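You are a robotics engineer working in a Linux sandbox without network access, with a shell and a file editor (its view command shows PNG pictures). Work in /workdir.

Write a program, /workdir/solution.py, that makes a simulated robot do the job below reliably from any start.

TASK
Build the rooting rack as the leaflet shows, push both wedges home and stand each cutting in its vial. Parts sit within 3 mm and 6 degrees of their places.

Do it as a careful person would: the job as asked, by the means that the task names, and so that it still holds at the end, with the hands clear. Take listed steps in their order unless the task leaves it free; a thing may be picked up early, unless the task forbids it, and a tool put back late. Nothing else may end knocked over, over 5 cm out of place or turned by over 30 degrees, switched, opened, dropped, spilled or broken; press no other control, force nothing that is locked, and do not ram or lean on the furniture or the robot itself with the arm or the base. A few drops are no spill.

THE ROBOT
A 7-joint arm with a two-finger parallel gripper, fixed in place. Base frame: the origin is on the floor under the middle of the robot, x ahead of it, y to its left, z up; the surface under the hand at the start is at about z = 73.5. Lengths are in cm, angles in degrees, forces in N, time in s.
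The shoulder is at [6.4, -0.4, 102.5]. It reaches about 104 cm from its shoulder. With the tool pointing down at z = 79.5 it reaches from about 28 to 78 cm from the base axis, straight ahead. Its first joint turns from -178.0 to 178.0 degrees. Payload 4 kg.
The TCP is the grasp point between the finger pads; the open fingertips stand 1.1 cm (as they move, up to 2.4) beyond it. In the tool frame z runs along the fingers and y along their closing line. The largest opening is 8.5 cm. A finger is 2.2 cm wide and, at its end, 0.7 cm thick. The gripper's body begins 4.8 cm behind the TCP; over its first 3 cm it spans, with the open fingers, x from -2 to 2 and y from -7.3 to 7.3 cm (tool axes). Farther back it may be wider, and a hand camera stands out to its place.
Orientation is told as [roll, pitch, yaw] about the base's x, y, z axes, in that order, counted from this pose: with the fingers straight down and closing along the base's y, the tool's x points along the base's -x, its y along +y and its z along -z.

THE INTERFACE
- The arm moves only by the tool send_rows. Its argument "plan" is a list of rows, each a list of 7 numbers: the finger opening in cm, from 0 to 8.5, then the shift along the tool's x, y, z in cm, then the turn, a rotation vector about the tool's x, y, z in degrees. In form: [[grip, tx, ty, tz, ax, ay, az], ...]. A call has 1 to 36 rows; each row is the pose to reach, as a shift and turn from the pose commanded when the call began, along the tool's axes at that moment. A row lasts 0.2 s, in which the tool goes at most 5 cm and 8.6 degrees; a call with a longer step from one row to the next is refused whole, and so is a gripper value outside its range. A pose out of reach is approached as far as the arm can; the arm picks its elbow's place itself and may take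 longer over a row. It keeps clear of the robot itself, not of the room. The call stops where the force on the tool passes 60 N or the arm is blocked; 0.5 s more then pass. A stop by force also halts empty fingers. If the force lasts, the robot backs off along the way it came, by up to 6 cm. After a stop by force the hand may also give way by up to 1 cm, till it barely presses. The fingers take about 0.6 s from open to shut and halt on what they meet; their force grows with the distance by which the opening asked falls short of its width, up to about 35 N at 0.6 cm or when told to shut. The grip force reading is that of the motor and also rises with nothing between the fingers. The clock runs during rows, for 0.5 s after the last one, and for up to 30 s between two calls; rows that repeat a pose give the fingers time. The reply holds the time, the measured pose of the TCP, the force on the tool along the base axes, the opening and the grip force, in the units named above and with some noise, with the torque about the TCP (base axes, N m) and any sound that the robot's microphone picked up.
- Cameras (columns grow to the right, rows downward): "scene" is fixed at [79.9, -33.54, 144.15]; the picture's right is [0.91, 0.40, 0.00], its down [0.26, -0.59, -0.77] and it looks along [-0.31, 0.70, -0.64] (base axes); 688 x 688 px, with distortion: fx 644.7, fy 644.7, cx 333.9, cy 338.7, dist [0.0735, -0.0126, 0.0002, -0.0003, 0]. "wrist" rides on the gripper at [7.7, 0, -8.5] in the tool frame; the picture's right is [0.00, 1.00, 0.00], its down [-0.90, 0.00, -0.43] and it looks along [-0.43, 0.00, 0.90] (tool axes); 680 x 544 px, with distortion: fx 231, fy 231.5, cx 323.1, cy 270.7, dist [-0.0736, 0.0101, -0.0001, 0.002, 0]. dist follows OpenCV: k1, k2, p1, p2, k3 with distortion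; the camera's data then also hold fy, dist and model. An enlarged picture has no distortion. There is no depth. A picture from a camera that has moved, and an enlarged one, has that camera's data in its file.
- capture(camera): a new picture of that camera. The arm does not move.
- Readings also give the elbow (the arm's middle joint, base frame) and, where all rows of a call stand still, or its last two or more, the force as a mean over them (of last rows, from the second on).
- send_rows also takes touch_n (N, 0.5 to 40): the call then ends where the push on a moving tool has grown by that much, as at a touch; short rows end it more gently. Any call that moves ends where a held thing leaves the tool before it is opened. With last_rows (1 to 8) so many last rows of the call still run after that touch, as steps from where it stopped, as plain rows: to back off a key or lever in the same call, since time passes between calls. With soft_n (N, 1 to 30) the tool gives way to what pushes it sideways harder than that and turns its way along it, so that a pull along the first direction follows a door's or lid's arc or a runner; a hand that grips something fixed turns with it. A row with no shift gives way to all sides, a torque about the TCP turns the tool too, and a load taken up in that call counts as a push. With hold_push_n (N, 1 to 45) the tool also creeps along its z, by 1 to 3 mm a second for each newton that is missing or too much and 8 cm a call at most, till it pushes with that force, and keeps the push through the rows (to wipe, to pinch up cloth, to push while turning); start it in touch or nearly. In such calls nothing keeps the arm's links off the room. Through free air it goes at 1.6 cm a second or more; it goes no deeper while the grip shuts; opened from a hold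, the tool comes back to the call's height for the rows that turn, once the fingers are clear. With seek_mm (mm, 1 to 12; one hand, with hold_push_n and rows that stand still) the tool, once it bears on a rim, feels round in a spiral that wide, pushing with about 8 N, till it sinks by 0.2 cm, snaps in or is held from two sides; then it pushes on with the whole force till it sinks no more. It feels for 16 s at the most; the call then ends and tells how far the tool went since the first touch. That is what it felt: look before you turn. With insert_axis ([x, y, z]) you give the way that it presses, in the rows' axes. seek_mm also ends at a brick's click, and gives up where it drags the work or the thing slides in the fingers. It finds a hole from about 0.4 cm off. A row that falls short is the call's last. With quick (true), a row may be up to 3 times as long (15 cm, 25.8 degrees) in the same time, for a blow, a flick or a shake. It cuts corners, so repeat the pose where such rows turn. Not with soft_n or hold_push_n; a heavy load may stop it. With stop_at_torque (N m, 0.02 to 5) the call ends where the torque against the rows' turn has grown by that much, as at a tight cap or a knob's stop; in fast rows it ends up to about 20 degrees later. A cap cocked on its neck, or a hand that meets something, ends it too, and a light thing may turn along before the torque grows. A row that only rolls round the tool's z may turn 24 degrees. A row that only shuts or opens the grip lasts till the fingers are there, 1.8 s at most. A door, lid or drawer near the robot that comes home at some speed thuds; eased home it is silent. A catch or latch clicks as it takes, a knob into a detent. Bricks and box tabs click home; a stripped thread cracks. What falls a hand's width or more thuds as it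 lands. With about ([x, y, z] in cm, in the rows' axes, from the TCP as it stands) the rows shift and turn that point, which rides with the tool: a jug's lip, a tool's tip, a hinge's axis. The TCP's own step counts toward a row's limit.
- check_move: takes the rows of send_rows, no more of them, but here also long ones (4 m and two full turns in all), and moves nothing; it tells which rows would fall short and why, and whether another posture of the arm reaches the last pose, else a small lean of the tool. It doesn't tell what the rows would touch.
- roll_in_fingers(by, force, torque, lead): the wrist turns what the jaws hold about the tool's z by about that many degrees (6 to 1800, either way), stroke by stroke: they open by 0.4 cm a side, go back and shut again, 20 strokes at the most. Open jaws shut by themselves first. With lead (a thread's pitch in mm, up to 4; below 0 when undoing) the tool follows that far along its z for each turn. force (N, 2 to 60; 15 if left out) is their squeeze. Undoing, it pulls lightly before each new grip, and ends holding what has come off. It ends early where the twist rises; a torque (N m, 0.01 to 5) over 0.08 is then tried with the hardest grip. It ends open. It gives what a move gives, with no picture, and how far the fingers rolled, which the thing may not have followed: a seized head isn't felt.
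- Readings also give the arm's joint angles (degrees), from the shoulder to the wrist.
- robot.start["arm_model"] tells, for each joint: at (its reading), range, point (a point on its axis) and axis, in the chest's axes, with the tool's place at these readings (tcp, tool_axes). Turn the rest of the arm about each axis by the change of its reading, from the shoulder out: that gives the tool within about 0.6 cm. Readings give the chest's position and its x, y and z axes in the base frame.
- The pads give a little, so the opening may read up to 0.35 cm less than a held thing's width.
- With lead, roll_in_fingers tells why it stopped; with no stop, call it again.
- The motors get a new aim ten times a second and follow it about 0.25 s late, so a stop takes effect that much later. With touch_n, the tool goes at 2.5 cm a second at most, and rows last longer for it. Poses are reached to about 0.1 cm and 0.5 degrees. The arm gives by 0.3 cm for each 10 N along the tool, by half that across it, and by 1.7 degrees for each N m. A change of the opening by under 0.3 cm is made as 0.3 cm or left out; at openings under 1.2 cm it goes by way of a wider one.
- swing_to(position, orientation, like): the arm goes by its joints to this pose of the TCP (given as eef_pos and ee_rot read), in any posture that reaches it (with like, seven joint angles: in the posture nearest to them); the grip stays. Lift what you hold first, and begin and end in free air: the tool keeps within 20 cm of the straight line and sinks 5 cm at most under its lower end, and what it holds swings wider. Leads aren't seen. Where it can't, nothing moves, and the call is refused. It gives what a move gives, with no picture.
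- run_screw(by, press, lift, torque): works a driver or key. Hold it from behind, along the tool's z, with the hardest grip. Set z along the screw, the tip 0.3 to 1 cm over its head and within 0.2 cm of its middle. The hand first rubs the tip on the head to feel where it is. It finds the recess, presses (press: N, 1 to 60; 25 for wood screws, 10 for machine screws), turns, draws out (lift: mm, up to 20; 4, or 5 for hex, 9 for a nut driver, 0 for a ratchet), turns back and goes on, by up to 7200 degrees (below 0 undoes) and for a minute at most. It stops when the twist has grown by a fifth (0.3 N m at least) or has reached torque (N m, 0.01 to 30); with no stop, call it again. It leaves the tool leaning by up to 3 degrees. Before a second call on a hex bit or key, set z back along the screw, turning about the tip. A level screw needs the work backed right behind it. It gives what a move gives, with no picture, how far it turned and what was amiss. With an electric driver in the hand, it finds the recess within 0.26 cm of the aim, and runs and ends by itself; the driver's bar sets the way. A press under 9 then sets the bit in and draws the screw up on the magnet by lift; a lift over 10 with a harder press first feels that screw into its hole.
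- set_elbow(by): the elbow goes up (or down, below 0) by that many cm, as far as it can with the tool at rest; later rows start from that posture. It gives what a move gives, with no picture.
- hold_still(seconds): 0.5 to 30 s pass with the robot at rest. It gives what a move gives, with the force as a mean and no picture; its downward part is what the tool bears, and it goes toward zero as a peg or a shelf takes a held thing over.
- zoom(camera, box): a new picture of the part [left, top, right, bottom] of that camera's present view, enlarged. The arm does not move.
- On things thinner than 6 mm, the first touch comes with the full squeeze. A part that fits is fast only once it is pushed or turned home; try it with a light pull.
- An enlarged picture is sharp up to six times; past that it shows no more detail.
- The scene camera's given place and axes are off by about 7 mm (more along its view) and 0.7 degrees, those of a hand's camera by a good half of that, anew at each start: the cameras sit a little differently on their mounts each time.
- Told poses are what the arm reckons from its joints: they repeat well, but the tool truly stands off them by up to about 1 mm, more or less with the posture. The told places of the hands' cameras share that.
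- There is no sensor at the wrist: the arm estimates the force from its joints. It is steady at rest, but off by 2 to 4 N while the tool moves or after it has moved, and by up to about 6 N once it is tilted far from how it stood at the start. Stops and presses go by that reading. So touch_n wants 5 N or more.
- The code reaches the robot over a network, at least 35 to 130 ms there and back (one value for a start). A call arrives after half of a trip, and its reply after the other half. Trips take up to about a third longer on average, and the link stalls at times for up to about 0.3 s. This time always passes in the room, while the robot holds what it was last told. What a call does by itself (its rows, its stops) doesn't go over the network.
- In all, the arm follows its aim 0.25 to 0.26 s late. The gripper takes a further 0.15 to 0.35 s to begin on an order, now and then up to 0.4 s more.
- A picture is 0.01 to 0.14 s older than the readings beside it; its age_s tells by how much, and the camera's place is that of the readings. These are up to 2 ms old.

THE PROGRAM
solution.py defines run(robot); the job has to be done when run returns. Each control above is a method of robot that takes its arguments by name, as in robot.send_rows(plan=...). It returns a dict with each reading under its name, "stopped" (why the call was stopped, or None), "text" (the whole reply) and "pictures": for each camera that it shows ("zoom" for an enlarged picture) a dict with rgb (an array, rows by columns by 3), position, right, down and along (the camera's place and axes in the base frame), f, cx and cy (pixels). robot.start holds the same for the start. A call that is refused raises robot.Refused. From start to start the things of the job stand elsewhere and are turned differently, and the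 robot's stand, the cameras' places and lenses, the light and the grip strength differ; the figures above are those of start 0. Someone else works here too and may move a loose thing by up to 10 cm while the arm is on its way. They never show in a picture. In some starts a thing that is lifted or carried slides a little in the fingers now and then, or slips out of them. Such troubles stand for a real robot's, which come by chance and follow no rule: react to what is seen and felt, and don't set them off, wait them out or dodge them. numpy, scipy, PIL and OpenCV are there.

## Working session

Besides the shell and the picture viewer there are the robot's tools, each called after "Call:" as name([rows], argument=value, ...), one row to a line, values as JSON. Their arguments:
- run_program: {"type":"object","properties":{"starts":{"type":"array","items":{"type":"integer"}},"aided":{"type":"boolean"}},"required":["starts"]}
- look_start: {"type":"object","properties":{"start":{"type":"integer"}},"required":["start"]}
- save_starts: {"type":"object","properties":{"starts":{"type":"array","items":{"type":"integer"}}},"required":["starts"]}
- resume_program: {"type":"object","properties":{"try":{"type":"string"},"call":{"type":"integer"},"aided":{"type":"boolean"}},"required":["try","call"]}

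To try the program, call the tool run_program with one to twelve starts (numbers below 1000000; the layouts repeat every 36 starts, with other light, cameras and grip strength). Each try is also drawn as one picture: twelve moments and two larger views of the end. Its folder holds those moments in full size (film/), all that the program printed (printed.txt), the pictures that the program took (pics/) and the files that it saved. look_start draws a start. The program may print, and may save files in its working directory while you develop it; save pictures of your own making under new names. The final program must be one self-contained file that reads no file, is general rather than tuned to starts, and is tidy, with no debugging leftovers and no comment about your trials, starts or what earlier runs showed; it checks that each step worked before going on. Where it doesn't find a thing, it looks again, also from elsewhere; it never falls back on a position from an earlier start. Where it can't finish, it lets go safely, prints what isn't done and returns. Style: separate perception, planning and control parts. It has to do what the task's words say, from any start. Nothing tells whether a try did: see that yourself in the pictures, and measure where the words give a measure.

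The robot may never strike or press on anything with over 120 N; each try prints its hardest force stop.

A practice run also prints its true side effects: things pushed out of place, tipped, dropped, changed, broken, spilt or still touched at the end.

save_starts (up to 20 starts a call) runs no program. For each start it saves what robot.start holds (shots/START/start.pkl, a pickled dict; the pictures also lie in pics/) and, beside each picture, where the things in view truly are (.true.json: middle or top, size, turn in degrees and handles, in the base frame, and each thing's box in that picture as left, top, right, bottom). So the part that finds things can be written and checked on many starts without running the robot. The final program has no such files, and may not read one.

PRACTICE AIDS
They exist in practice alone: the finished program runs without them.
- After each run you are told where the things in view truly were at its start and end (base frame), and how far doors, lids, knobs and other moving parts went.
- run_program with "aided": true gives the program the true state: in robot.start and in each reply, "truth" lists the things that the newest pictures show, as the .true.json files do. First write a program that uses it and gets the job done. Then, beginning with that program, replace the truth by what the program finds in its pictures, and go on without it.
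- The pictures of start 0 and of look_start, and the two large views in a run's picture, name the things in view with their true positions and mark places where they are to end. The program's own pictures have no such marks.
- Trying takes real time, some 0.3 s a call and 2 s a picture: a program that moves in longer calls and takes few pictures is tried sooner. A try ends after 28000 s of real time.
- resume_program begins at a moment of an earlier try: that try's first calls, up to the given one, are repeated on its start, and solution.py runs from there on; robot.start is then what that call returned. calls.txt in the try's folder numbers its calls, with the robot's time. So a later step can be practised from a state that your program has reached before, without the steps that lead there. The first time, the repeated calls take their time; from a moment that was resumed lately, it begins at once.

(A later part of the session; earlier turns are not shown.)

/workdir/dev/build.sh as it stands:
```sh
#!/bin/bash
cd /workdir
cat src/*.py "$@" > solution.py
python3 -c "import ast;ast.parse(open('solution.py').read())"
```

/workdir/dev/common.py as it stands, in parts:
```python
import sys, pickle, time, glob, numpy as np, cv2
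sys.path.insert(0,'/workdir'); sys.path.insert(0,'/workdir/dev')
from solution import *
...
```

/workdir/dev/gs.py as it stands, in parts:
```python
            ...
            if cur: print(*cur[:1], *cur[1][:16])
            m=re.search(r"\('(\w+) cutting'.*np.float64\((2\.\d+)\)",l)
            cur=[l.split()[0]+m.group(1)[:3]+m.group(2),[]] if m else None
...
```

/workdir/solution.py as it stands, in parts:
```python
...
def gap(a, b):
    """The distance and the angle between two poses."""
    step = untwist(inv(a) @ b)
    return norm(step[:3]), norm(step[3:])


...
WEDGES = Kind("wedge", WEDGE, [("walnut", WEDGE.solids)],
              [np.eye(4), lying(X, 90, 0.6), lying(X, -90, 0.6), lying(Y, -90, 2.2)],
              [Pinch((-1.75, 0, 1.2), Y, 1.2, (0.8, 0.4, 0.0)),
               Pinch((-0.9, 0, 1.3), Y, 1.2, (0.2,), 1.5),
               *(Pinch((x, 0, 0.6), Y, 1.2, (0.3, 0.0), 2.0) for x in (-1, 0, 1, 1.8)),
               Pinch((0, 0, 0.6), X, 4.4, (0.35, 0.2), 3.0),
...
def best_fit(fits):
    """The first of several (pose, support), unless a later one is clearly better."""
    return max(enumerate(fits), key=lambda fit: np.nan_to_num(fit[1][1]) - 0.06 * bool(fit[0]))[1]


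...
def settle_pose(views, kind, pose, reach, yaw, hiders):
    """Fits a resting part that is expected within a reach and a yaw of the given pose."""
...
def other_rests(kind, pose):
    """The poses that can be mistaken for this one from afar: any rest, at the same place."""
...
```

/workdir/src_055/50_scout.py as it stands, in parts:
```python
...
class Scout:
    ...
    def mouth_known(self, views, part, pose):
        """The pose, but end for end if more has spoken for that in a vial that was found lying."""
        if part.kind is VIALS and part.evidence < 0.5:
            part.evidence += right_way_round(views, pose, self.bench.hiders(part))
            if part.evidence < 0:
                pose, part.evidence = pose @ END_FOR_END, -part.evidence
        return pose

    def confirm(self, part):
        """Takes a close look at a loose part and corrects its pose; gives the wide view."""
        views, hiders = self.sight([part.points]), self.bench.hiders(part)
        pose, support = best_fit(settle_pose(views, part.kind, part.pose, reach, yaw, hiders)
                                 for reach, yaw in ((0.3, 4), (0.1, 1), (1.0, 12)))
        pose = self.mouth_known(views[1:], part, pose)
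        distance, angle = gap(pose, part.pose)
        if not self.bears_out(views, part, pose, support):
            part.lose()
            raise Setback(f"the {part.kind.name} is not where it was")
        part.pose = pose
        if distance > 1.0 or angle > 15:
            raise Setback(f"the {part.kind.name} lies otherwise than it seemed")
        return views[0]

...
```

View /workdir/view/a.png

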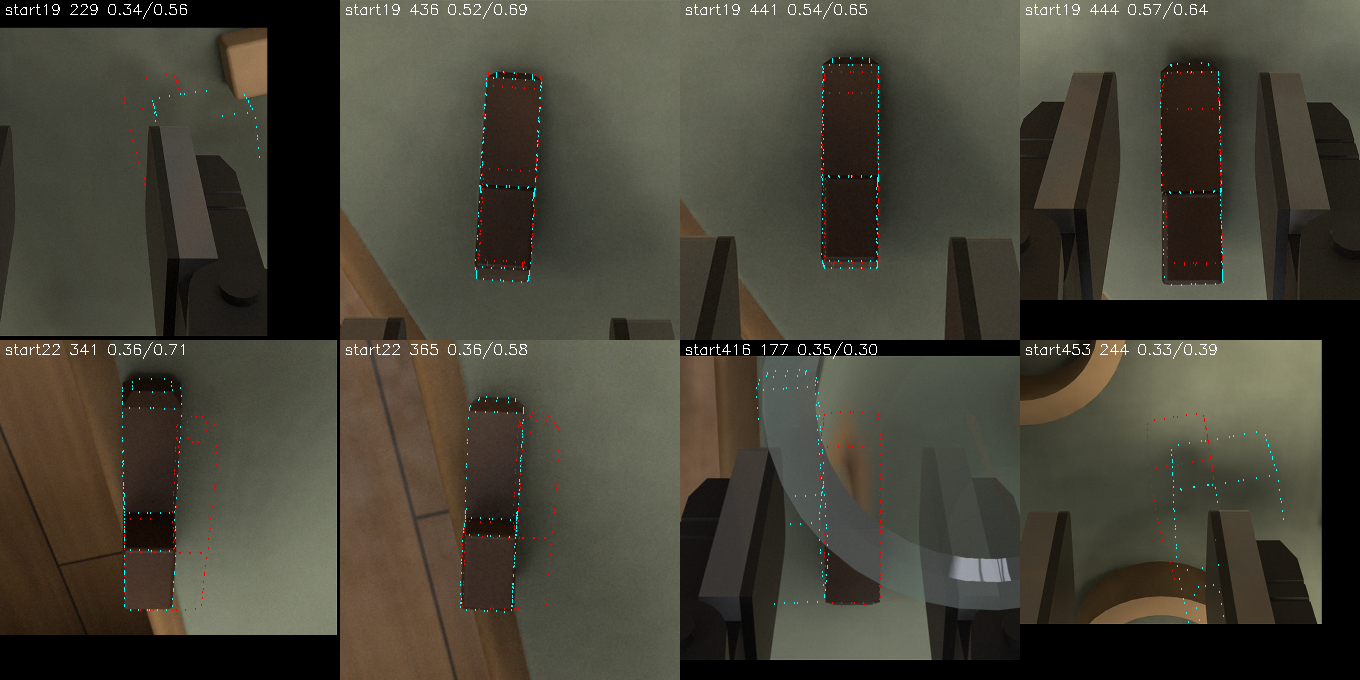

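```bash
cd /workdir && grep -n -A4 "^def best_fit" src/*.py; python3 - <<'E'
import sys; sys.path.insert(0,'/workdir/dev'); from ed import *
sub('50_scout.py','''        pose = self.mouth_known(views[1:], part, pose)
        distance, angle = gap(pose, part.pose)
''','''        if part.kind is WEDGES:
            rival = best_fit(settle_pose(views, part.kind, other, 0.5, 6, hiders)
                             for other in other_rests(part.kind, pose))
            if rival[1] > max(0.55, support + 0.1):
                pose, support = rival
        pose = self.mouth_known(views[1:], part, pose)
        distance, angle = gap(pose, part.pose)
''')
E
dev/build.sh; awk 'length>100' solution.py | wc -l; python3 -m pyflakes solution.py 2>&1 | head; grep -c REFUSED runs/055*/log.txt | sed 's/runs.//; s/.log.txt//' | tr '\n' ' '; echo; for r in 649 693 720 777; do grep -B9 "PRINT vial" runs/055_start$r/log.txt | grep "fit confirm\|share\|PRINT" | sed 's/array//g; s/np.float64//g; s/  */ /g' | cut -c1-130; done
```

```text
src/20_fitting.py:168:def best_fit(fits):
src/20_fitting.py-169-    """The first of several (pose, support), unless a later one is clearly better."""
src/20_fitting.py-170-    return max(enumerate(fits), key=lambda fit: np.nan_to_num(fit[1][1]) - 0.06 * bool(fit[0]))[1]
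src/20_fitting.py-171-
src/20_fitting.py-172-
0
python3.13: No module named pyflakes
055_start474:7 055_start510:3 055_start562:0 055_start601:0 055_start631:0 055_start649:2 055_start693:1 055_start720:0 055_start777:0 055_start810:0 055_start841:0 055_start872:4 
#374 fit confirm VIAL [373, 374] [-0.24 -0.13 0. 0. -0. 1.65] s0.41 at [-30.22 21.72 0.5 ]
#374 fit confirm VIAL [373, 374] [ 0.06 -0.12 0. 0. -0. 1.68] s0.37 at [-30.23 21.42 0.5 ]
#374 fit confirm VIAL [373, 374] [-0.23 -0.13 0. 0. -0. 1.68] s0.39 at [-30.22 21.72 0.5 ]
#374 share bears_out vial 0.61
#374 PRINT vial 3: the vial lies otherwise than it seemed
#395 fit confirm VIAL [394, 395] [-0.19 -0.19 0. 0. 0. 1.68] s0.38 at [-27.93 21.94 0.5 ]
#395 fit confirm VIAL [394, 395] [-0.19 -0.19 0. -0. 0. 1.67] s0.38 at [-27.92 21.94 0.5 ]
#395 fit confirm VIAL [394, 395] [-0.2 -0.17 0. -0. 0. 2.06] s0.36 at [-27.94 21.95 0.5 ]
#395 share bears_out vial 0.52
#395 PRINT vial 3: the vial lies otherwise than it seemed
#401 fit confirm VIAL [400, 401] [ 0.04 -0. 0. 0. 0. 0. ] s0.31 at [-39.4 -15.86 0. ]
#401 fit confirm VIAL [400, 401] [ 0.04 -0. 0. 0. 0. 0. ] s0.31 at [-39.4 -15.86 0. ]
#401 fit confirm VIAL [400, 401] [ 0.04 -0. 0. 0. 0. 0. ] s0.31 at [-39.4 -15.86 0. ]
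#401 share bears_out vial 0.43
#401 PRINT vial 3: the vial is not where it was
#401 fit confirm VIAL [400, 401] [-0.02 -0.2 0. -0. -0. 0.77] s0.33 at [-39.74 21.62 0.5 ]
#401 fit confirm VIAL [400, 401] [-0.02 -0.2 0. 0. -0. 0.77] s0.33 at [-39.74 21.62 0.5 ]
#401 fit confirm VIAL [400, 401] [-0.02 -0.21 0. -0. -0. 0.79] s0.32 at [-39.74 21.62 0.5 ]
#401 share bears_out vial 0.6
#401 PRINT vial 4: the vial lies otherwise than it seemed
#430 share bears_out vial 0.72
#430 share review green cutting nan
#433 fit confirm VIAL [432, 433] [-0.02 0.01 0. 0. -0. -0.1 ] s0.43 at [-19.58 -13.91 1.4 ]
#433 fit confirm VIAL [432, 433] [-0.02 0.01 0. 0. -0. -0.11] s0.43 at [-19.58 -13.9 1.4 ]
#433 fit confirm VIAL [432, 433] [-0.02 0.01 0. -0. 0. -0.09] s0.44 at [-19.58 -13.9 1.4 ]
#433 share bears_out vial 0.09
#433 PRINT vial 4: the vial is not where it was
#367 fit confirm VIAL [366, 367] [-0.39 -0.13 0. -0. 0. 2. ] s0.44 at [-31.2 21.58 0.5 ]
#367 fit confirm VIAL [366, 367] [-0.2 -0.13 0. -0. 0. 1.94] s0.45 at [-31.2 21.39 0.5 ]
#367 fit confirm VIAL [366, 367] [-0.29 -0.13 0. -0. 0. 1.96] s0.44 at [-31.2 21.48 0.5 ]
#367 share bears_out vial 0.5
#367 PRINT vial 3: the vial lies otherwise than it seemed
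```

```bash
cd /workdir && dev/build.sh dev/log.py && df -h /workdir | tail -1
```

```text
/dev/vda        252G   18G   64G  22% /
```

Call:
run_program(starts=[908,942,990,1010,1049,1087,1126,1168,1205,1244,1283,1299])

```text
start 908: the program ran to its end; ended at 1069 s after 742 calls; force stops 0; side effects: none; picture: runs/056_start908/film.png
truly, at the start (base frame, cm): side cheek middle [34.4, 57.0, 79.6], turned -45.0 degrees; locking wedge middle [19.1, 67.5, 75.4], turned -67.0 degrees; side cheek middle [66.2, 25.2, 79.6], turned -45.0 degrees; locking wedge middle [60.1, 38.9, 75.4], turned 136.0 degrees; top rail middle [36.9, 27.7, 76.1], turned -45.0 degrees; rooting vial middle [38.4, 38.4, 79.9], turned -109.0 degrees; tradescantia cutting middle [72.1, 29.7, 75.7], turned -141.0 degrees; rooting vial middle [23.9, 51.9, 79.9], turned 102.0 degrees; pothos cutting middle [61.0, 23.8, 76.1], turned 27.0 degrees; rooting vial middle [42.1, 30.7, 79.9], turned -12.0 degrees; coleus cutting middle [74.1, 19.6, 75.8], turned -115.0 degrees; rooting vial middle [16.0, 59.8, 79.9], turned 180.0 degrees; philodendron cutting middle [74.1, 8.7, 75.8], turned 119.0 degrees; slate sign middle [27.3, 65.5, 76.8], turned -45.0 degrees; work board middle [44.1, 34.9, 76.6], turned -45.0 degrees; rooting rack base middle [49.3, 40.1, 75.4], turned -45.0 degrees
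truly, at the end (base frame, cm): side cheek middle [39.5, 49.8, 80.2], turned -45.0 degrees; locking wedge middle [39.3, 50.0, 84.4], turned -45.0 degrees; side cheek middle [59.0, 30.3, 80.2], turned -45.0 degrees; locking wedge middle [59.1, 30.1, 84.4], turned 135.0 degrees; top rail middle [49.2, 40.1, 82.9], turned -45.0 degrees; rooting vial middle [42.5, 46.9, 80.7], turned -94.0 degrees; tradescantia cutting middle [42.5, 46.9, 87.8], turned -123.0 degrees; rooting vial middle [56.0, 33.2, 80.7], turned 102.0 degrees; pothos cutting middle [46.9, 42.3, 87.7], turned 21.0 degrees; rooting vial middle [51.4, 37.8, 80.7], turned 33.0 degrees; coleus cutting middle [51.5, 37.8, 87.7], turned -146.0 degrees; rooting vial middle [47.0, 42.4, 80.7], turned 150.0 degrees; philodendron cutting middle [55.9, 33.2, 87.8], turned -164.0 degrees; slate sign middle [46.8, 37.6, 77.2], turned -45.0 degrees; work board middle [44.1, 34.9, 76.6], turned -45.0 degrees; rooting rack base middle [49.2, 40.1, 75.4], turned -45.0 degrees
left wedge: the wedge is not where it was
Not done: nothing
calls 742 real 1817 t 1068.5

start 942: the program ran to its end; ended at 2569 s after 1941 calls; force stops 0; side effects: none; picture: runs/056_start942/film.png
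truly, at the start (base frame, cm): side cheek middle [27.3, 50.0, 79.6], turned -45.0 degrees; locking wedge middle [24.6, 66.0, 74.1], turned -44.0 degrees; side cheek middle [59.1, 18.1, 79.6], turned -45.0 degrees; locking wedge middle [49.4, 11.2, 75.4], turned -102.0 degrees; top rail middle [29.8, 20.6, 76.1], turned -45.0 degrees; rooting vial middle [38.1, 25.5, 79.9], turned 130.0 degrees; tradescantia cutting middle [62.0, 2.4, 75.8], turned 135.0 degrees; rooting vial middle [27.3, 33.0, 79.9], turned -179.0 degrees; pothos cutting middle [59.5, -9.7, 75.7], turned 42.0 degrees; rooting vial middle [48.2, 38.1, 79.9], turned 32.0 degrees; coleus cutting middle [44.0, 2.7, 75.8], turned -100.0 degrees; rooting vial middle [41.1, 45.3, 79.9], turned 158.0 degrees; philodendron cutting middle [57.9, 8.4, 75.8], turned -63.0 degrees; slate sign middle [20.3, 58.4, 76.8], turned -45.0 degrees; work board middle [37.1, 27.9, 76.6], turned -45.0 degrees; rooting rack base middle [42.2, 33.0, 75.4], turned -45.0 degrees
truly, at the end (base frame, cm): side cheek middle [32.6, 42.9, 80.2], turned -45.0 degrees; locking wedge middle [24.6, 66.0, 74.1], turned -44.0 degrees; side cheek middle [52.0, 23.3, 80.2], turned -45.0 degrees; locking wedge middle [49.4, 11.2, 75.4], turned -102.0 degrees; top rail middle [30.1, 20.6, 76.1], turned -45.0 degrees; rooting vial middle [38.1, 25.5, 79.9], turned 130.0 degrees; tradescantia cutting middle [62.1, 2.6, 75.8], turned 135.0 degrees; rooting vial middle [27.3, 33.0, 79.9], turned -179.0 degrees; pothos cutting middle [59.5, -9.7, 75.7], turned 42.0 degrees; rooting vial middle [48.2, 38.1, 79.9], turned 32.0 degrees; coleus cutting middle [43.9, 2.7, 75.8], turned -100.0 degrees; rooting vial middle [41.1, 45.3, 79.9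], turned 158.0 degrees; philodendron cutting middle [57.9, 8.4, 75.8], turned -63.0 degrees; slate sign middle [39.8, 30.7, 77.2], turned -45.0 degrees; work board middle [37.1, 27.9, 76.6], turned -45.0 degrees; rooting rack base middle [42.3, 33.1, 75.4], turned -45.0 degrees
top rail: the top rail would not go in
top rail: the top rail would not go in
top rail: the top rail would not go in
top rail: the top rail would not go in
top rail: the top rail would not go in
top rail: the top rail would not go in
top rail: the top rail would not go in
top rail: the top rail would not go in
top rail: the top rail would not go in
top rail: the top rail has slid in the fingers
top rail: the top rail would not go in
top rail: the top rail would not go in
top rail: the top rail would not go in
Giving up: the top rail could not be fitted.
Not done: top rail, left wedge, right wedge, vial 1, vial 2, vial 3, vial 4, purple cutting, green cutting, red cutting, yellow cutting
calls 1941 real 4285 t 2569.3

start 990: the program ran to its end; ended at 1437 s after 912 calls; force stops 0; side effects: none; picture: runs/056_start990/film.png
truly, at the start (base frame, cm): side cheek middle [34.4, 50.0, 79.6], turned -45.0 degrees; locking wedge middle [39.2, 28.1, 75.4], turned -168.0 degrees; side cheek middle [66.2, 18.1, 79.6], turned -45.0 degrees; locking wedge middle [72.4, 0.7, 75.4], turned -4.0 degrees; top rail middle [36.9, 20.6, 76.1], turned -45.0 degrees; rooting vial middle [6.4, 44.0, 79.9], turned -117.0 degrees; tradescantia cutting middle [54.4, -3.2, 75.6], turned -48.0 degrees; rooting vial middle [44.5, 25.5, 79.9], turned 49.0 degrees; pothos cutting middle [49.9, 2.8, 75.8], turned 47.0 degrees; rooting vial middle [17.9, 35.6, 79.9], turned -155.0 degrees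; coleus cutting middle [64.6, 9.4, 75.8], turned 179.0 degrees; rooting vial middle [21.8, 58.5, 79.9], turned 70.0 degrees; philodendron cutting middle [71.5, 11.4, 75.8], turned -140.0 degrees; slate sign middle [27.3, 58.4, 76.8], turned -45.0 degrees
truly, at the end (base frame, cm): side cheek middle [39.5, 42.9, 80.2], turned -45.0 degrees; locking wedge middle [39.4, 43.0, 84.4], turned -45.0 degrees; side cheek middle [59.2, 23.4, 80.2], turned -45.0 degrees; locking wedge middle [59.3, 23.3, 84.4], turned 136.0 degrees; top rail middle [49.3, 33.1, 82.9], turned -45.0 degrees; rooting vial middle [56.2, 26.4, 80.7], turned -116.0 degrees; tradescantia cutting middle [42.5, 39.9, 87.8], turned 80.0 degrees; rooting vial middle [47.0, 35.4, 80.7], turned 49.0 degrees; pothos cutting middle [47.1, 35.3, 87.7], turned -179.0 degrees; rooting vial middle [42.5, 39.9, 80.7], turned 160.0 degrees; coleus cutting middle [51.7, 30.9, 87.7], turned -174.0 degrees; rooting vial middle [51.7, 30.9, 80.7], turned -4.0 degrees; philodendron cutting middle [56.3, 26.4, 87.8], turned -163.0 degrees; slate sign middle [47.0, 30.7, 77.2], turned -45.0 degrees; work board middle [44.3, 28.0, 76.6], turned -45.0 degrees; rooting rack base middle [49.4, 33.1, 75.4], turned -45.0 degrees
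slate: the slate has slid in the fingers
Not done: nothing
calls 912 real 2116 t 1437.1

start 1010: the program ran to its end; ended at 895 s after 644 calls; force stops 0; side effects: none; picture: runs/056_start1010/film.png
truly, at the start (base frame, cm): side cheek middle [34.4, 57.0, 79.6], turned -45.0 degrees; locking wedge middle [18.3, 59.3, 75.4], turned -137.0 degrees; side cheek middle [66.2, 25.2, 79.6], turned -45.0 degrees; locking wedge middle [63.2, 37.2, 75.4], turned 144.0 degrees; top rail middle [36.9, 27.7, 76.1], turned -45.0 degrees; rooting vial middle [28.2, 46.5, 79.9], turned 73.0 degrees; tradescantia cutting middle [74.9, 28.0, 75.0], turned -61.0 degrees; rooting vial middle [24.9, 60.8, 79.9], turned -147.0 degrees; pothos cutting middle [71.8, 3.6, 75.8], turned 10.0 degrees; rooting vial middle [23.1, 51.2, 79.9], turned 95.0 degrees; coleus cutting middle [66.0, 0.9, 75.8], turned -9.0 degrees; rooting vial middle [12.2, 56.9, 79.9], turned 148.0 degrees; philodendron cutting middle [58.0, -0.1, 75.6], turned -55.0 degrees; slate sign middle [27.3, 65.5, 76.8], turned -45.0 degrees
truly, at the end (base frame, cm): side cheek middle [39.5, 49.9, 80.2], turned -45.0 degrees; locking wedge middle [39.3, 50.0, 84.4], turned -45.0 degrees; side cheek middle [59.0, 30.3, 80.2], turned -45.0 degrees; locking wedge middle [59.2, 30.2, 84.4], turned 135.0 degrees; top rail middle [49.3, 40.1, 82.9], turned -45.0 degrees; rooting vial middle [42.5, 46.9, 80.7], turned 73.0 degrees; tradescantia cutting middle [42.5, 46.9, 87.8], turned -169.0 degrees; rooting vial middle [51.5, 37.9, 80.7], turned 153.0 degrees; pothos cutting middle [47.0, 42.3, 87.7], turned 170.0 degrees; rooting vial middle [47.0, 42.4, 80.7], turned 95.0 degrees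; coleus cutting middle [51.6, 37.8, 87.7], turned 169.0 degrees; rooting vial middle [56.1, 33.3, 80.7], turned 148.0 degrees; philodendron cutting middle [56.1, 33.3, 87.8], turned 156.0 degrees; slate sign middle [46.8, 37.6, 77.2], turned -45.0 degrees; work board middle [44.1, 34.9, 76.6], turned -45.0 degrees; rooting rack base middle [49.3, 40.1, 75.4], turned -45.0 degrees
left cheek: something close by is not where it was
Not done: nothing
calls 644 real 1618 t 895.3

start 1049: the program ran to its end; ended at 1089 s after 735 calls; force stops 0; side effects: none; picture: runs/056_start1049/film.png
truly, at the start (base frame, cm): side cheek middle [34.4, 64.1, 79.6], turned -45.0 degrees; locking wedge middle [40.6, 42.4, 75.4], turned -122.0 degrees; side cheek middle [66.2, 32.3, 79.6], turned -45.0 degrees; locking wedge middle [65.0, 7.0, 75.4], turned -45.0 degrees; top rail middle [36.9, 34.8, 76.1], turned -45.0 degrees; rooting vial middle [30.0, 51.2, 79.9], turned 56.0 degrees; tradescantia cutting middle [73.1, 29.9, 75.8], turned -74.0 degrees; rooting vial middle [24.6, 55.2, 79.9], turned 135.0 degrees; pothos cutting middle [43.9, 37.8, 75.8], turned 81.0 degrees; rooting vial middle [18.7, 45.4, 79.9], turned 170.0 degrees; coleus cutting middle [50.0, 15.6, 75.8], turned 69.0 degrees; rooting vial middle [19.3, 77.1, 79.9], turned 31.0 degrees; philodendron cutting middle [76.0, 17.8, 75.8], turned 134.0 degrees; slate sign middle [27.3, 72.6, 76.8], turned -45.0 degrees; work board middle [44.1, 42.0, 76.6], turned -45.0 degrees
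truly, at the end (base frame, cm): side cheek middle [39.5, 56.9, 80.2], turned -45.0 degrees; locking wedge middle [39.3, 57.0, 84.4], turned -45.0 degrees; side cheek middle [59.0, 37.4, 80.2], turned -45.0 degrees; locking wedge middle [59.2, 37.2, 84.4], turned 135.0 degrees; top rail middle [49.3, 47.1, 82.9], turned -45.0 degrees; rooting vial middle [42.4, 53.9, 80.7], turned 26.0 degrees; tradescantia cutting middle [42.4, 53.9, 87.8], turned 114.0 degrees; rooting vial middle [47.0, 49.4, 80.7], turned 105.0 degrees; pothos cutting middle [47.0, 49.4, 87.7], turned 166.0 degrees; rooting vial middle [51.6, 44.9, 80.7], turned 110.0 degrees; coleus cutting middle [51.6, 44.9, 87.7], turned 155.0 degrees; rooting vial middle [56.1, 40.4, 80.7], turned -44.0 degrees; philodendron cutting middle [56.1, 40.4, 87.8], turned -164.0 degrees; slate sign middle [46.8, 44.7, 77.2], turned -45.0 degrees; work board middle [44.1, 42.0, 76.6], turned -45.0 degrees; rooting rack base middle [49.3, 47.1, 75.4], turned -45.0 degrees
vial 1: the vial does not sit in its place
vial 2: the vial does not sit in its place
vial 3: the vial does not sit in its place
vial 4: the vial does not sit in its place
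Not done: nothing
calls 735 real 1850 t 1088.8

start 1087: the program ran to its end; ended at 1029 s after 729 calls; force stops 0; side effects: none; picture: runs/056_start1087/film.png
truly, at the start (base frame, cm): side cheek middle [34.4, 57.0, 79.6], turned -45.0 degrees; locking wedge middle [14.0, 62.7, 75.4], turned -37.0 degrees; side cheek middle [66.2, 25.2, 79.6], turned -45.0 degrees; locking wedge middle [48.1, 11.3, 75.4], turned -125.0 degrees; top rail middle [36.9, 27.7, 76.1], turned -45.0 degrees; rooting vial middle [13.1, 45.9, 79.9], turned 113.0 degrees; tradescantia cutting middle [71.4, 18.6, 75.8], turned 54.0 degrees; rooting vial middle [9.7, 56.1, 79.9], turned -104.0 degrees; pothos cutting middle [73.0, 5.4, 75.8], turned -29.0 degrees; rooting vial middle [27.8, 45.0, 79.9], turned -6.0 degrees; coleus cutting middle [59.2, 13.4, 75.8], turned -139.0 degrees; rooting vial middle [31.5, 69.0, 79.9], turned -33.0 degrees; philodendron cutting middle [57.2, 3.8, 75.8], turned 14.0 degrees; slate sign middle [27.3, 65.5, 76.8], turned -45.0 degrees; work board middle [44.1, 34.9, 76.6], turned -45.0 degrees; rooting rack base middle [49.3, 40.1, 75.4], turned -45.0 degrees
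truly, at the end (base frame, cm): side cheek middle [39.5, 49.8, 80.2], turned -45.0 degrees; locking wedge middle [39.3, 50.0, 84.4], turned -45.0 degrees; side cheek middle [59.0, 30.3, 80.2], turned -45.0 degrees; locking wedge middle [59.2, 30.1, 84.4], turned 135.0 degrees; top rail middle [49.3, 40.1, 82.9], turned -45.0 degrees; rooting vial middle [51.5, 37.8, 80.7], turned 113.0 degrees; tradescantia cutting middle [42.4, 46.8, 87.8], turned 51.0 degrees; rooting vial middle [56.1, 33.2, 80.7], turned -103.0 degrees; pothos cutting middle [47.0, 42.3, 87.7], turned -179.0 degrees; rooting vial middle [42.5, 46.9, 80.7], turned -36.0 degrees; coleus cutting middle [51.5, 37.8, 87.7], turned -140.0 degrees; rooting vial middle [47.0, 42.3, 80.7], turned -33.0 degrees; philodendron cutting middle [56.1, 33.3, 87.8], turned 167.0 degrees; slate sign middle [46.8, 37.6, 77.2], turned -45.0 degrees; work board middle [44.1, 34.9, 76.6], turned -45.0 degrees; rooting rack base middle [49.2, 40.1, 75.4], turned -45.0 degrees
left wedge: the wedge is not where it was
vial 2: the vial is not where it was
Not done: nothing
calls 729 real 1775 t 1028.8

start 1126: the program ran to its end; ended at 1254 s after 728 calls; force stops 0; side effects: none; picture: runs/056_start1126/film.png
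truly, at the start (base frame, cm): side cheek middle [34.4, 50.0, 79.6], turned -45.0 degrees; locking wedge middle [39.9, 10.2, 75.4], turned -61.0 degrees; side cheek middle [66.2, 18.1, 79.6], turned -45.0 degrees; locking wedge middle [50.2, 15.7, 75.4], turned 51.0 degrees; top rail middle [36.9, 20.6, 76.1], turned -45.0 degrees; rooting vial middle [36.5, 29.0, 79.9], turned 161.0 degrees; tradescantia cutting middle [68.7, 10.4, 75.8], turned -126.0 degrees; rooting vial middle [19.9, 53.5, 79.9], turned -149.0 degrees; pothos cutting middle [67.7, 1.8, 75.8], turned -66.0 degrees; rooting vial middle [48.3, 23.0, 79.9], turned -50.0 degrees; coleus cutting middle [73.6, 18.1, 75.7], turned 158.0 degrees; rooting vial middle [15.8, 36.6, 79.9], turned -17.0 degrees; philodendron cutting middle [54.2, 1.0, 75.8], turned 107.0 degrees; slate sign middle [27.3, 58.4, 76.8], turned -45.0 degrees; work board middle [44.1, 27.9, 76.6], turned -45.0 degrees; rooting rack base middle [49.3, 33.0, 75.4], turned -45.0 degrees
truly, at the end (base frame, cm): side cheek middle [39.5, 42.8, 80.2], turned -45.0 degrees; locking wedge middle [39.9, 10.2, 75.4], turned -61.0 degrees; side cheek middle [59.0, 23.2, 80.2], turned -45.0 degrees; locking wedge middle [50.2, 15.7, 75.4], turned 51.0 degrees; top rail middle [36.9, 20.6, 76.1], turned -45.0 degrees; rooting vial middle [36.5, 29.0, 79.9], turned 161.0 degrees; tradescantia cutting middle [68.6, 10.4, 75.8], turned -126.0 degrees; rooting vial middle [19.9, 53.5, 79.9], turned -149.0 degrees; pothos cutting middle [67.7, 1.8, 75.8], turned -66.0 degrees; rooting vial middle [48.3, 23.0, 79.9], turned -50.0 degrees; coleus cutting middle [73.7, 18.1, 75.7], turned 158.0 degrees; rooting vial middle [15.8, 36.6, 79.9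], turned -17.0 degrees; philodendron cutting middle [54.2, 1.0, 75.8], turned 107.0 degrees; slate sign middle [32.0, 55.1, 77.7], turned -45.0 degrees; work board middle [44.1, 27.9, 76.6], turned -45.0 degrees; rooting rack base middle [49.3, 33.0, 75.4], turned -45.0 degrees
slate: the slate would not go in
slate: the slate would not go in
slate: it slipped out of the fingers
slate: no slate is to be had
slate: no slate is to be had
slate: no slate is to be had
slate: no slate is to be had
slate: no slate is to be had
slate: no slate is to be had
slate: no slate is to be had
slate: no slate is to be had
slate: no slate is to be had
slate: no slate is to be had
slate: no slate is to be had
slate: no slate is to be had
slate: no slate is to be had
slate: no slate is to be had
slate: no slate is to be had
slate: no slate is to be had
slate: no slate is to be had
slate: no slate is to be had
slate: no slate is to be had
slate: no slate is to be had
Giving up: the slate could not be fitted.
Not done: slate, top rail, left wedge, right wedge, vial 1, vial 2, vial 3, vial 4, purple cutting, green cutting, red cutting, yellow cutting
calls 728 real 1808 t 1253.5

start 1168: the program ran to its end; ended at 912 s after 677 calls; force stops 0; side effects: none; picture: runs/056_start1168/film.png
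truly, at the start (base frame, cm): side cheek middle [34.4, 50.0, 79.6], turned -45.0 degrees; locking wedge middle [37.6, 31.9, 75.4], turned 138.0 degrees; side cheek middle [66.2, 18.1, 79.6], turned -45.0 degrees; locking wedge middle [70.7, 9.1, 75.4], turned 144.0 degrees; top rail middle [36.9, 20.6, 76.1], turned -45.0 degrees; rooting vial middle [11.7, 47.1, 79.9], turned 162.0 degrees; tradescantia cutting middle [56.6, 9.2, 75.8], turned 46.0 degrees; rooting vial middle [21.1, 62.9, 79.9], turned 53.0 degrees; pothos cutting middle [68.7, 1.8, 75.8], turned -71.0 degrees; rooting vial middle [21.1, 43.0, 79.9], turned 150.0 degrees; coleus cutting middle [43.4, 26.1, 75.8], turned 61.0 degrees; rooting vial middle [24.9, 53.6, 79.9], turned 83.0 degrees; philodendron cutting middle [50.3, 1.9, 75.7], turned -17.0 degrees; slate sign middle [27.3, 58.4, 76.8], turned -45.0 degrees; work board middle [44.1, 27.9, 76.6], turned -45.0 degrees; rooting rack base middle [49.2, 33.0, 75.4], turned -45.0 degrees
truly, at the end (base frame, cm): side cheek middle [39.5, 42.8, 80.2], turned -45.0 degrees; locking wedge middle [39.4, 42.9, 84.4], turned -45.0 degrees; side cheek middle [59.0, 23.3, 80.2], turned -45.0 degrees; locking wedge middle [59.2, 23.1, 84.4], turned 135.0 degrees; top rail middle [49.3, 33.0, 82.9], turned -45.0 degrees; rooting vial middle [51.5, 30.8, 80.7], turned 75.0 degrees; tradescantia cutting middle [42.5, 39.8, 87.8], turned 69.0 degrees; rooting vial middle [56.1, 26.3, 80.7], turned -37.0 degrees; pothos cutting middle [47.1, 35.3, 87.7], turned -179.0 degrees; rooting vial middle [42.5, 39.8, 80.7], turned 105.0 degrees; coleus cutting middle [51.6, 30.8, 87.7], turned -173.0 degrees; rooting vial middle [47.0, 35.3, 80.7], turned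 83.0 degrees; philodendron cutting middle [56.1, 26.3, 87.8], turned -161.0 degrees; slate sign middle [46.8, 30.5, 77.2], turned -45.0 degrees; work board middle [44.1, 27.9, 76.6], turned -45.0 degrees; rooting rack base middle [49.3, 33.0, 75.4], turned -45.0 degrees
red cutting: no room for the fingers at the red cutting
Not done: nothing
calls 676 real 1649 t 911.5

start 1205: the program ran to its end; ended at 914 s after 666 calls; force stops 0; side effects: none; picture: runs/056_start1205/film.png
truly, at the start (base frame, cm): side cheek middle [34.4, 50.0, 79.6], turned -45.0 degrees; locking wedge middle [37.0, 29.1, 75.4], turned -62.0 degrees; side cheek middle [66.2, 18.1, 79.6], turned -45.0 degrees; locking wedge middle [57.8, -3.4, 75.4], turned -36.0 degrees; top rail middle [36.9, 20.6, 76.1], turned -45.0 degrees; rooting vial middle [9.1, 49.1, 79.9], turned 50.0 degrees; tradescantia cutting middle [62.5, 4.5, 75.8], turned -130.0 degrees; rooting vial middle [10.4, 42.9, 79.9], turned 32.0 degrees; pothos cutting middle [43.7, 25.3, 75.8], turned 39.0 degrees; rooting vial middle [21.8, 58.6, 79.9], turned -62.0 degrees; coleus cutting middle [72.3, 13.8, 75.8], turned 127.0 degrees; rooting vial middle [26.2, 51.8, 79.9], turned -137.0 degrees; philodendron cutting middle [71.2, -3.7, 75.8], turned 103.0 degrees; slate sign middle [27.3, 58.4, 76.8], turned -45.0 degrees; work board middle [44.1, 27.9, 76.6], turned -45.0 degrees; rooting rack base middle [49.3, 33.0, 75.4], turned -45.0 degrees
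truly, at the end (base frame, cm): side cheek middle [39.5, 42.5, 80.2], turned -45.0 degrees; locking wedge middle [39.4, 42.7, 84.4], turned -45.0 degrees; side cheek middle [59.0, 23.0, 80.2], turned -44.0 degrees; locking wedge middle [59.2, 22.9, 84.4], turned 135.0 degrees; top rail middle [49.3, 32.8, 82.9], turned -45.0 degrees; rooting vial middle [56.1, 26.0, 80.7], turned 36.0 degrees; tradescantia cutting middle [42.5, 39.7, 87.8], turned -141.0 degrees; rooting vial middle [51.5, 30.6, 80.7], turned -58.0 degrees; pothos cutting middle [47.1, 35.2, 87.7], turned -149.0 degrees; rooting vial middle [47.0, 35.1, 80.7], turned -122.0 degrees; coleus cutting middle [51.6, 30.6, 87.7], turned -161.0 degrees; rooting vial middle [42.5, 39.6, 80.7], turned -167.0 degrees; philodendron cutting middle [56.1, 26.1, 87.8], turned -155.0 degrees; slate sign middle [46.8, 30.3, 77.2], turned -45.0 degrees; work board middle [44.1, 27.9, 76.6], turned -45.0 degrees; rooting rack base middle [49.3, 32.8, 75.4], turned -45.0 degrees
Not done: nothing
calls 666 real 1639 t 913.6

start 1244: the program ran to its end; ended at 944 s after 695 calls; force stops 0; side effects: none; picture: runs/056_start1244/film.png
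truly, at the start (base frame, cm): side cheek middle [41.5, 57.0, 79.6], turned -45.0 degrees; locking wedge middle [20.9, 45.2, 75.4], turned -45.0 degrees; side cheek middle [73.3, 25.2, 79.6], turned -45.0 degrees; locking wedge middle [74.0, 0.8, 75.4], turned -14.0 degrees; top rail middle [43.9, 27.7, 76.1], turned -45.0 degrees; rooting vial middle [17.2, 50.3, 79.9], turned -103.0 degrees; tradescantia cutting middle [76.4, 14.3, 75.8], turned 34.0 degrees; rooting vial middle [31.2, 49.4, 79.9], turned -39.0 degrees; pothos cutting middle [65.2, 3.0, 75.8], turned 38.0 degrees; rooting vial middle [20.3, 55.4, 79.9], turned -118.0 degrees; coleus cutting middle [57.7, 24.1, 75.8], turned -128.0 degrees; rooting vial middle [24.6, 67.5, 79.9], turned 143.0 degrees; philodendron cutting middle [80.4, 24.3, 75.8], turned -170.0 degrees; slate sign middle [34.4, 65.5, 76.8], turned -45.0 degrees
truly, at the end (base frame, cm): side cheek middle [46.6, 49.8, 80.2], turned -45.0 degrees; locking wedge middle [46.5, 50.0, 84.4], turned -45.0 degrees; side cheek middle [66.1, 30.3, 80.2], turned -45.0 degrees; locking wedge middle [66.2, 30.1, 84.4], turned 135.0 degrees; top rail middle [56.3, 40.0, 82.9], turned -45.0 degrees; rooting vial middle [58.6, 37.8, 80.7], turned -178.0 degrees; tradescantia cutting middle [49.6, 46.8, 87.8], turned 69.0 degrees; rooting vial middle [49.6, 46.9, 80.7], turned -39.0 degrees; pothos cutting middle [54.2, 42.4, 87.7], turned 151.0 degrees; rooting vial middle [54.1, 42.3, 80.7], turned -177.0 degrees; coleus cutting middle [58.6, 37.8, 87.7], turned 155.0 degrees; rooting vial middle [63.1, 33.2, 80.7], turned 67.0 degrees; philodendron cutting middle [63.2, 33.2, 87.8], turned 144.0 degrees; slate sign middle [53.9, 37.6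, 77.2], turned -45.0 degrees; work board middle [51.2, 34.9, 76.6], turned -45.0 degrees; rooting rack base middle [56.4, 40.1, 75.4], turned -45.0 degrees
left wedge: something close by is not where it was
Not done: nothing
calls 695 real 1671 t 944.2

start 1283: the program ran to its end; ended at 859 s after 641 calls; force stops 0; side effects: none; picture: runs/056_start1283/film.png
truly, at the start (base frame, cm): side cheek middle [23.8, 60.6, 79.6], turned -45.0 degrees; locking wedge middle [19.5, 71.8, 75.4], turned 144.0 degrees; side cheek middle [55.6, 28.7, 79.6], turned -45.0 degrees; locking wedge middle [62.9, 30.4, 75.4], turned 108.0 degrees; top rail middle [26.3, 31.2, 76.1], turned -45.0 degrees; rooting vial middle [1.0, 57.4, 79.9], turned -160.0 degrees; tradescantia cutting middle [64.3, 21.4, 75.8], turned 105.0 degrees; rooting vial middle [13.7, 57.0, 79.9], turned -90.0 degrees; pothos cutting middle [60.2, 6.5, 75.8], turned 132.0 degrees; rooting vial middle [-0.2, 49.7, 79.9], turned -128.0 degrees; coleus cutting middle [42.0, 23.1, 75.8], turned 46.0 degrees; rooting vial middle [20.2, 49.2, 79.9], turned -88.0 degrees; philodendron cutting middle [48.6, 13.5, 75.8], turned 151.0 degrees; slate sign middle [16.7, 69.0, 76.8], turned -45.0 degrees
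truly, at the end (base frame, cm): side cheek middle [28.9, 53.3, 80.2], turned -45.0 degrees; locking wedge middle [28.8, 53.4, 84.4], turned -45.0 degrees; side cheek middle [48.4, 33.8, 80.2], turned -45.0 degrees; locking wedge middle [48.6, 33.6, 84.4], turned 135.0 degrees; top rail middle [38.7, 43.5, 82.9], turned -45.0 degrees; rooting vial middle [45.4, 36.8, 80.7], turned -160.0 degrees; tradescantia cutting middle [32.0, 50.2, 87.8], turned 85.0 degrees; rooting vial middle [36.4, 45.8, 80.7], turned -90.0 degrees; pothos cutting middle [36.4, 45.9, 87.7], turned -135.0 degrees; rooting vial middle [40.9, 41.3, 80.7], turned -129.0 degrees; coleus cutting middle [40.8, 41.2, 87.7], turned 44.0 degrees; rooting vial middle [31.9, 50.3, 80.7], turned -89.0 degrees; philodendron cutting middle [45.5, 36.7, 87.8], turned -148.0 degrees; slate sign middle [36.2, 41.1, 77.2], turned -45.0 degrees; work board middle [33.5, 38.5, 76.6], turned -45.0 degrees; rooting rack base middle [38.7, 43.6, 75.4], turned -45.0 degrees
left wedge: the wedge has slid in the fingers
left wedge: the wedge has slid in the fingers
Not done: nothing
calls 641 real 1624 t 859.0

start 1299: the program ran to its end; ended at 878 s after 643 calls; force stops 0; side effects: none; picture: runs/056_start1299/film.png
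truly, at the start (base frame, cm): side cheek middle [41.5, 50.0, 79.6], turned -45.0 degrees; locking wedge middle [15.0, 45.2, 75.4], turned -64.0 degrees; side cheek middle [73.3, 18.1, 79.6], turned -45.0 degrees; locking wedge middle [77.9, -4.7, 75.4], turned -102.0 degrees; top rail middle [43.9, 20.6, 76.1], turned -45.0 degrees; rooting vial middle [31.1, 56.1, 79.9], turned -48.0 degrees; tradescantia cutting middle [59.3, -0.1, 75.8], turned -142.0 degrees; rooting vial middle [55.2, 45.0, 79.9], turned 7.0 degrees; pothos cutting middle [77.8, 9.2, 75.8], turned 86.0 degrees; rooting vial middle [38.5, 35.7, 79.9], turned 91.0 degrees; coleus cutting middle [56.7, 20.2, 75.8], turned 33.0 degrees; rooting vial middle [61.7, 39.0, 79.9], turned -46.0 degrees; philodendron cutting middle [69.0, -7.4, 75.8], turned 42.0 degrees; slate sign middle [34.4, 58.4, 76.8], turned -45.0 degrees; work board middle [51.2, 27.9, 76.6], turned -45.0 degrees; rooting rack base middle [56.3, 33.0, 75.4], turned -45.0 degrees
truly, at the end (base frame, cm): side cheek middle [46.6, 42.7, 80.2], turned -45.0 degrees; locking wedge middle [46.5, 42.9, 84.4], turned -45.0 degrees; side cheek middle [66.1, 23.3, 80.2], turned -45.0 degrees; locking wedge middle [66.3, 23.1, 84.4], turned 135.0 degrees; top rail middle [56.4, 33.0, 82.9], turned -45.0 degrees; rooting vial middle [63.2, 26.2, 80.7], turned -123.0 degrees; tradescantia cutting middle [49.6, 39.8, 87.8], turned -141.0 degrees; rooting vial middle [49.6, 39.8, 80.7], turned -8.0 degrees; pothos cutting middle [54.1, 35.3, 87.7], turned -164.0 degrees; rooting vial middle [58.7, 30.7, 80.7], turned 46.0 degrees; coleus cutting middle [58.7, 30.7, 87.7], turned 154.0 degrees; rooting vial middle [54.1, 35.3, 80.7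], turned -61.0 degrees; philodendron cutting middle [63.2, 26.2, 87.8], turned 137.0 degrees; slate sign middle [53.9, 30.5, 77.2], turned -45.0 degrees; work board middle [51.2, 27.9, 76.6], turned -45.0 degrees; rooting rack base middle [56.4, 33.0, 75.4], turned -45.0 degrees
Not done: nothing
calls 643 real 1572 t 878.5
```

```bash
cd /workdir && dev/build.sh && grep "SEATED" runs/056_start942/log.txt | head -3; dev/lg 056_start942 1 25 all | grep "fit" | cut -c1-150 | head; dev/lg 056_start942 140 200 | cut -c1-150
```

```text
#59 SEATED left cheek [0.02 0.13]
#94 SEATED right cheek [0.24 0.76]
#132 SEATED slate [0.04 0.44]
#25 fit get_bearings LANDMARKS [7, 9, 11, 13] [ 1.26 0.61 -1. 0. 0. -1.04] s0.58 at [ 1.26 0.61 -1. ]
#25 fit scene_mount LANDMARKS [1, 2, 3, 4] [ 0.13 -0.93 0.02 -0.18 -0.55 0.38] s0.44 at [ 0.13 -0.93 0.02]
#25 fit find_leaflet LEAFLET [7, 9, 11, 13] [-0.04 0.53 -0.03 0.09 -0. -0.94] s0.88 at [-6.06 13.53 -0.33]
#141 fit confirm RAIL [140, 141] [ 0.01 -0.03 0. 0. 0. 0. ] s0.92 at [ 0.01 -17.53 1.2 ]
#141 fit confirm RAIL [140, 141] [ 0.01 -0.03 0. 0. 0. 0.01] s0.92 at [ 0.01 -17.53 1.2 ]
#141 fit confirm RAIL [140, 141] [ 0.01 -0.03 0. 0. 0. 0. ] s0.92 at [ 0.01 -17.53 1.2 ]
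#142 send_ n2 {'touch_n': 8.0} t212 [ -0.24 -17.53 2.85] F [-0.8 0.1 1. ] g 6.24 0.0 
#143 send_ n2 t213 [ -0.21 -17.54 2.88] F [-1.4 -1. -0.3] g 5.0 17.7 
#144 send_ n4 t214 [ -0.18 -17.51 4.43] F [-0.2 0.6 -1.4] g 5.0 17.3 
#145 send_ n4 t216 [ -0.18 -17.54 14.78] F [-1.4 0.6 -1.1] g 5.0 18.3 
#146 send_ n1 t217 [ -0.18 -17.6 16.73] F [-0.9 0.6 -0.5] g 5.0 17.3 
#147 send_ n11 t220 [-0.2 -0.01 14.68] F [-0.6 0.8 -0.9] g 5.0 17.6 
#151 held RAIL [148, 149, 151] [-0.01 -0. -0.04 -0.02 -0.08 -0.04] s0.62 at [ 0.01 -0.01 13.05]
#152 send_ n1 {'touch_n': 8.0} t222 [-0.21 0.02 13.39] F [-0.8 -0.1 -1. ] g 5.0 18.6 
#158 held RAIL [153, 154, 155, 157] [-0. -0.02 0.03 -0.02 -0.15 -0.04] s0.47 at [ 0.01 0.01 11.73]
#159 send_ n4 t227 [-1.63 0.14 12.67] F [-0.1 1. -0.3] g 5.0 18.2 
#160 send_ n22 {'touch_n': 6} t229 [-1.59 0.14 12.47] F [ 0.1 -0.2 -0.9] g 5.0 18.2 stopped in row 7: the force on the tool changed by as much as was 
#161 send_ n20 {'touch_n': 6} t230 [-1.54 0.07 12.47] F [-0.4 -0.1 0.7] g 5.0 18.7 stopped in row 4: the force on the tool changed by as much as was a
#167 held RAIL [162, 163, 164, 166] [ 0.01 0.03 -0.03 -0.01 -0.42 -0.06] s0.48 at [-1.35 0.09 10.84]
#168 send_ n29 t240 [-1.52 0.09 13.93] F [-0.7 -0.6 -1.2] g 5.0 18.4 
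#174 held RAIL [169, 170, 171, 173] [ 0.01 0.01 -0.02 -0.01 -0.33 -0.05] s0.49 at [-1.33 0.09 12.29]
#175 send_ n3 t245 [-1.53 0.11 12.71] F [-1.4 -0.3 -1.4] g 5.0 17.4 
#176 send_ n22 {'touch_n': 6} t247 [-1.52 0.11 12.47] F [-0.6 0.1 0.5] g 5.0 18.0 stopped in row 6: the force on the tool changed by as much as was as
#177 send_ n20 {'touch_n': 6} t248 [-1.51 0.16 12.48] F [-0.5 -0.5 0.2] g 5.0 17.7 stopped in row 4: the force on the tool changed by as much as was a
#183 held RAIL [178, 179, 180, 182] [ 0.04 0.03 0.01 -0.01 -0.3 0. ] s0.48 at [-1.35 0.17 10.82]
#184 send_ n29 t258 [-1.48 0.12 14.02] F [ 0.5 -0.2 -2.8] g 5.0 18.3 
#190 held RAIL [185, 186, 187, 189] [ 0.01 0.02 0.02 -0.01 -0.25 -0.04] s0.51 at [-1.3 0.12 12.36]
#191 send_ n3 t263 [-1.44 0.11 12.66] F [-0. -0.1 -1.5] g 5.0 17.6 
#192 send_ n22 {'touch_n': 6} t264 [-1.39 0.11 12.48] F [-1.8 0.5 0.4] g 5.0 18.1 stopped in row 6: the force on the tool changed by as much as was as
#193 send_ n20 {'touch_n': 6} t266 [-1.39 0.11 12.48] F [-1.8 0.6 0.5] g 5.0 18.4 stopped in row 5: the force on the tool changed by as much as was as
#199 held RAIL [194, 195, 196, 198] [-0.01 0.02 -0.01 -0.01 -0.26 -0.01] s0.48 at [-1.2 0.15 10.83]
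#200 send_ n29 t276 [-1.39 0.06 13.97] F [-1. -0.1 -1.3] g 5.0 17.6 
```

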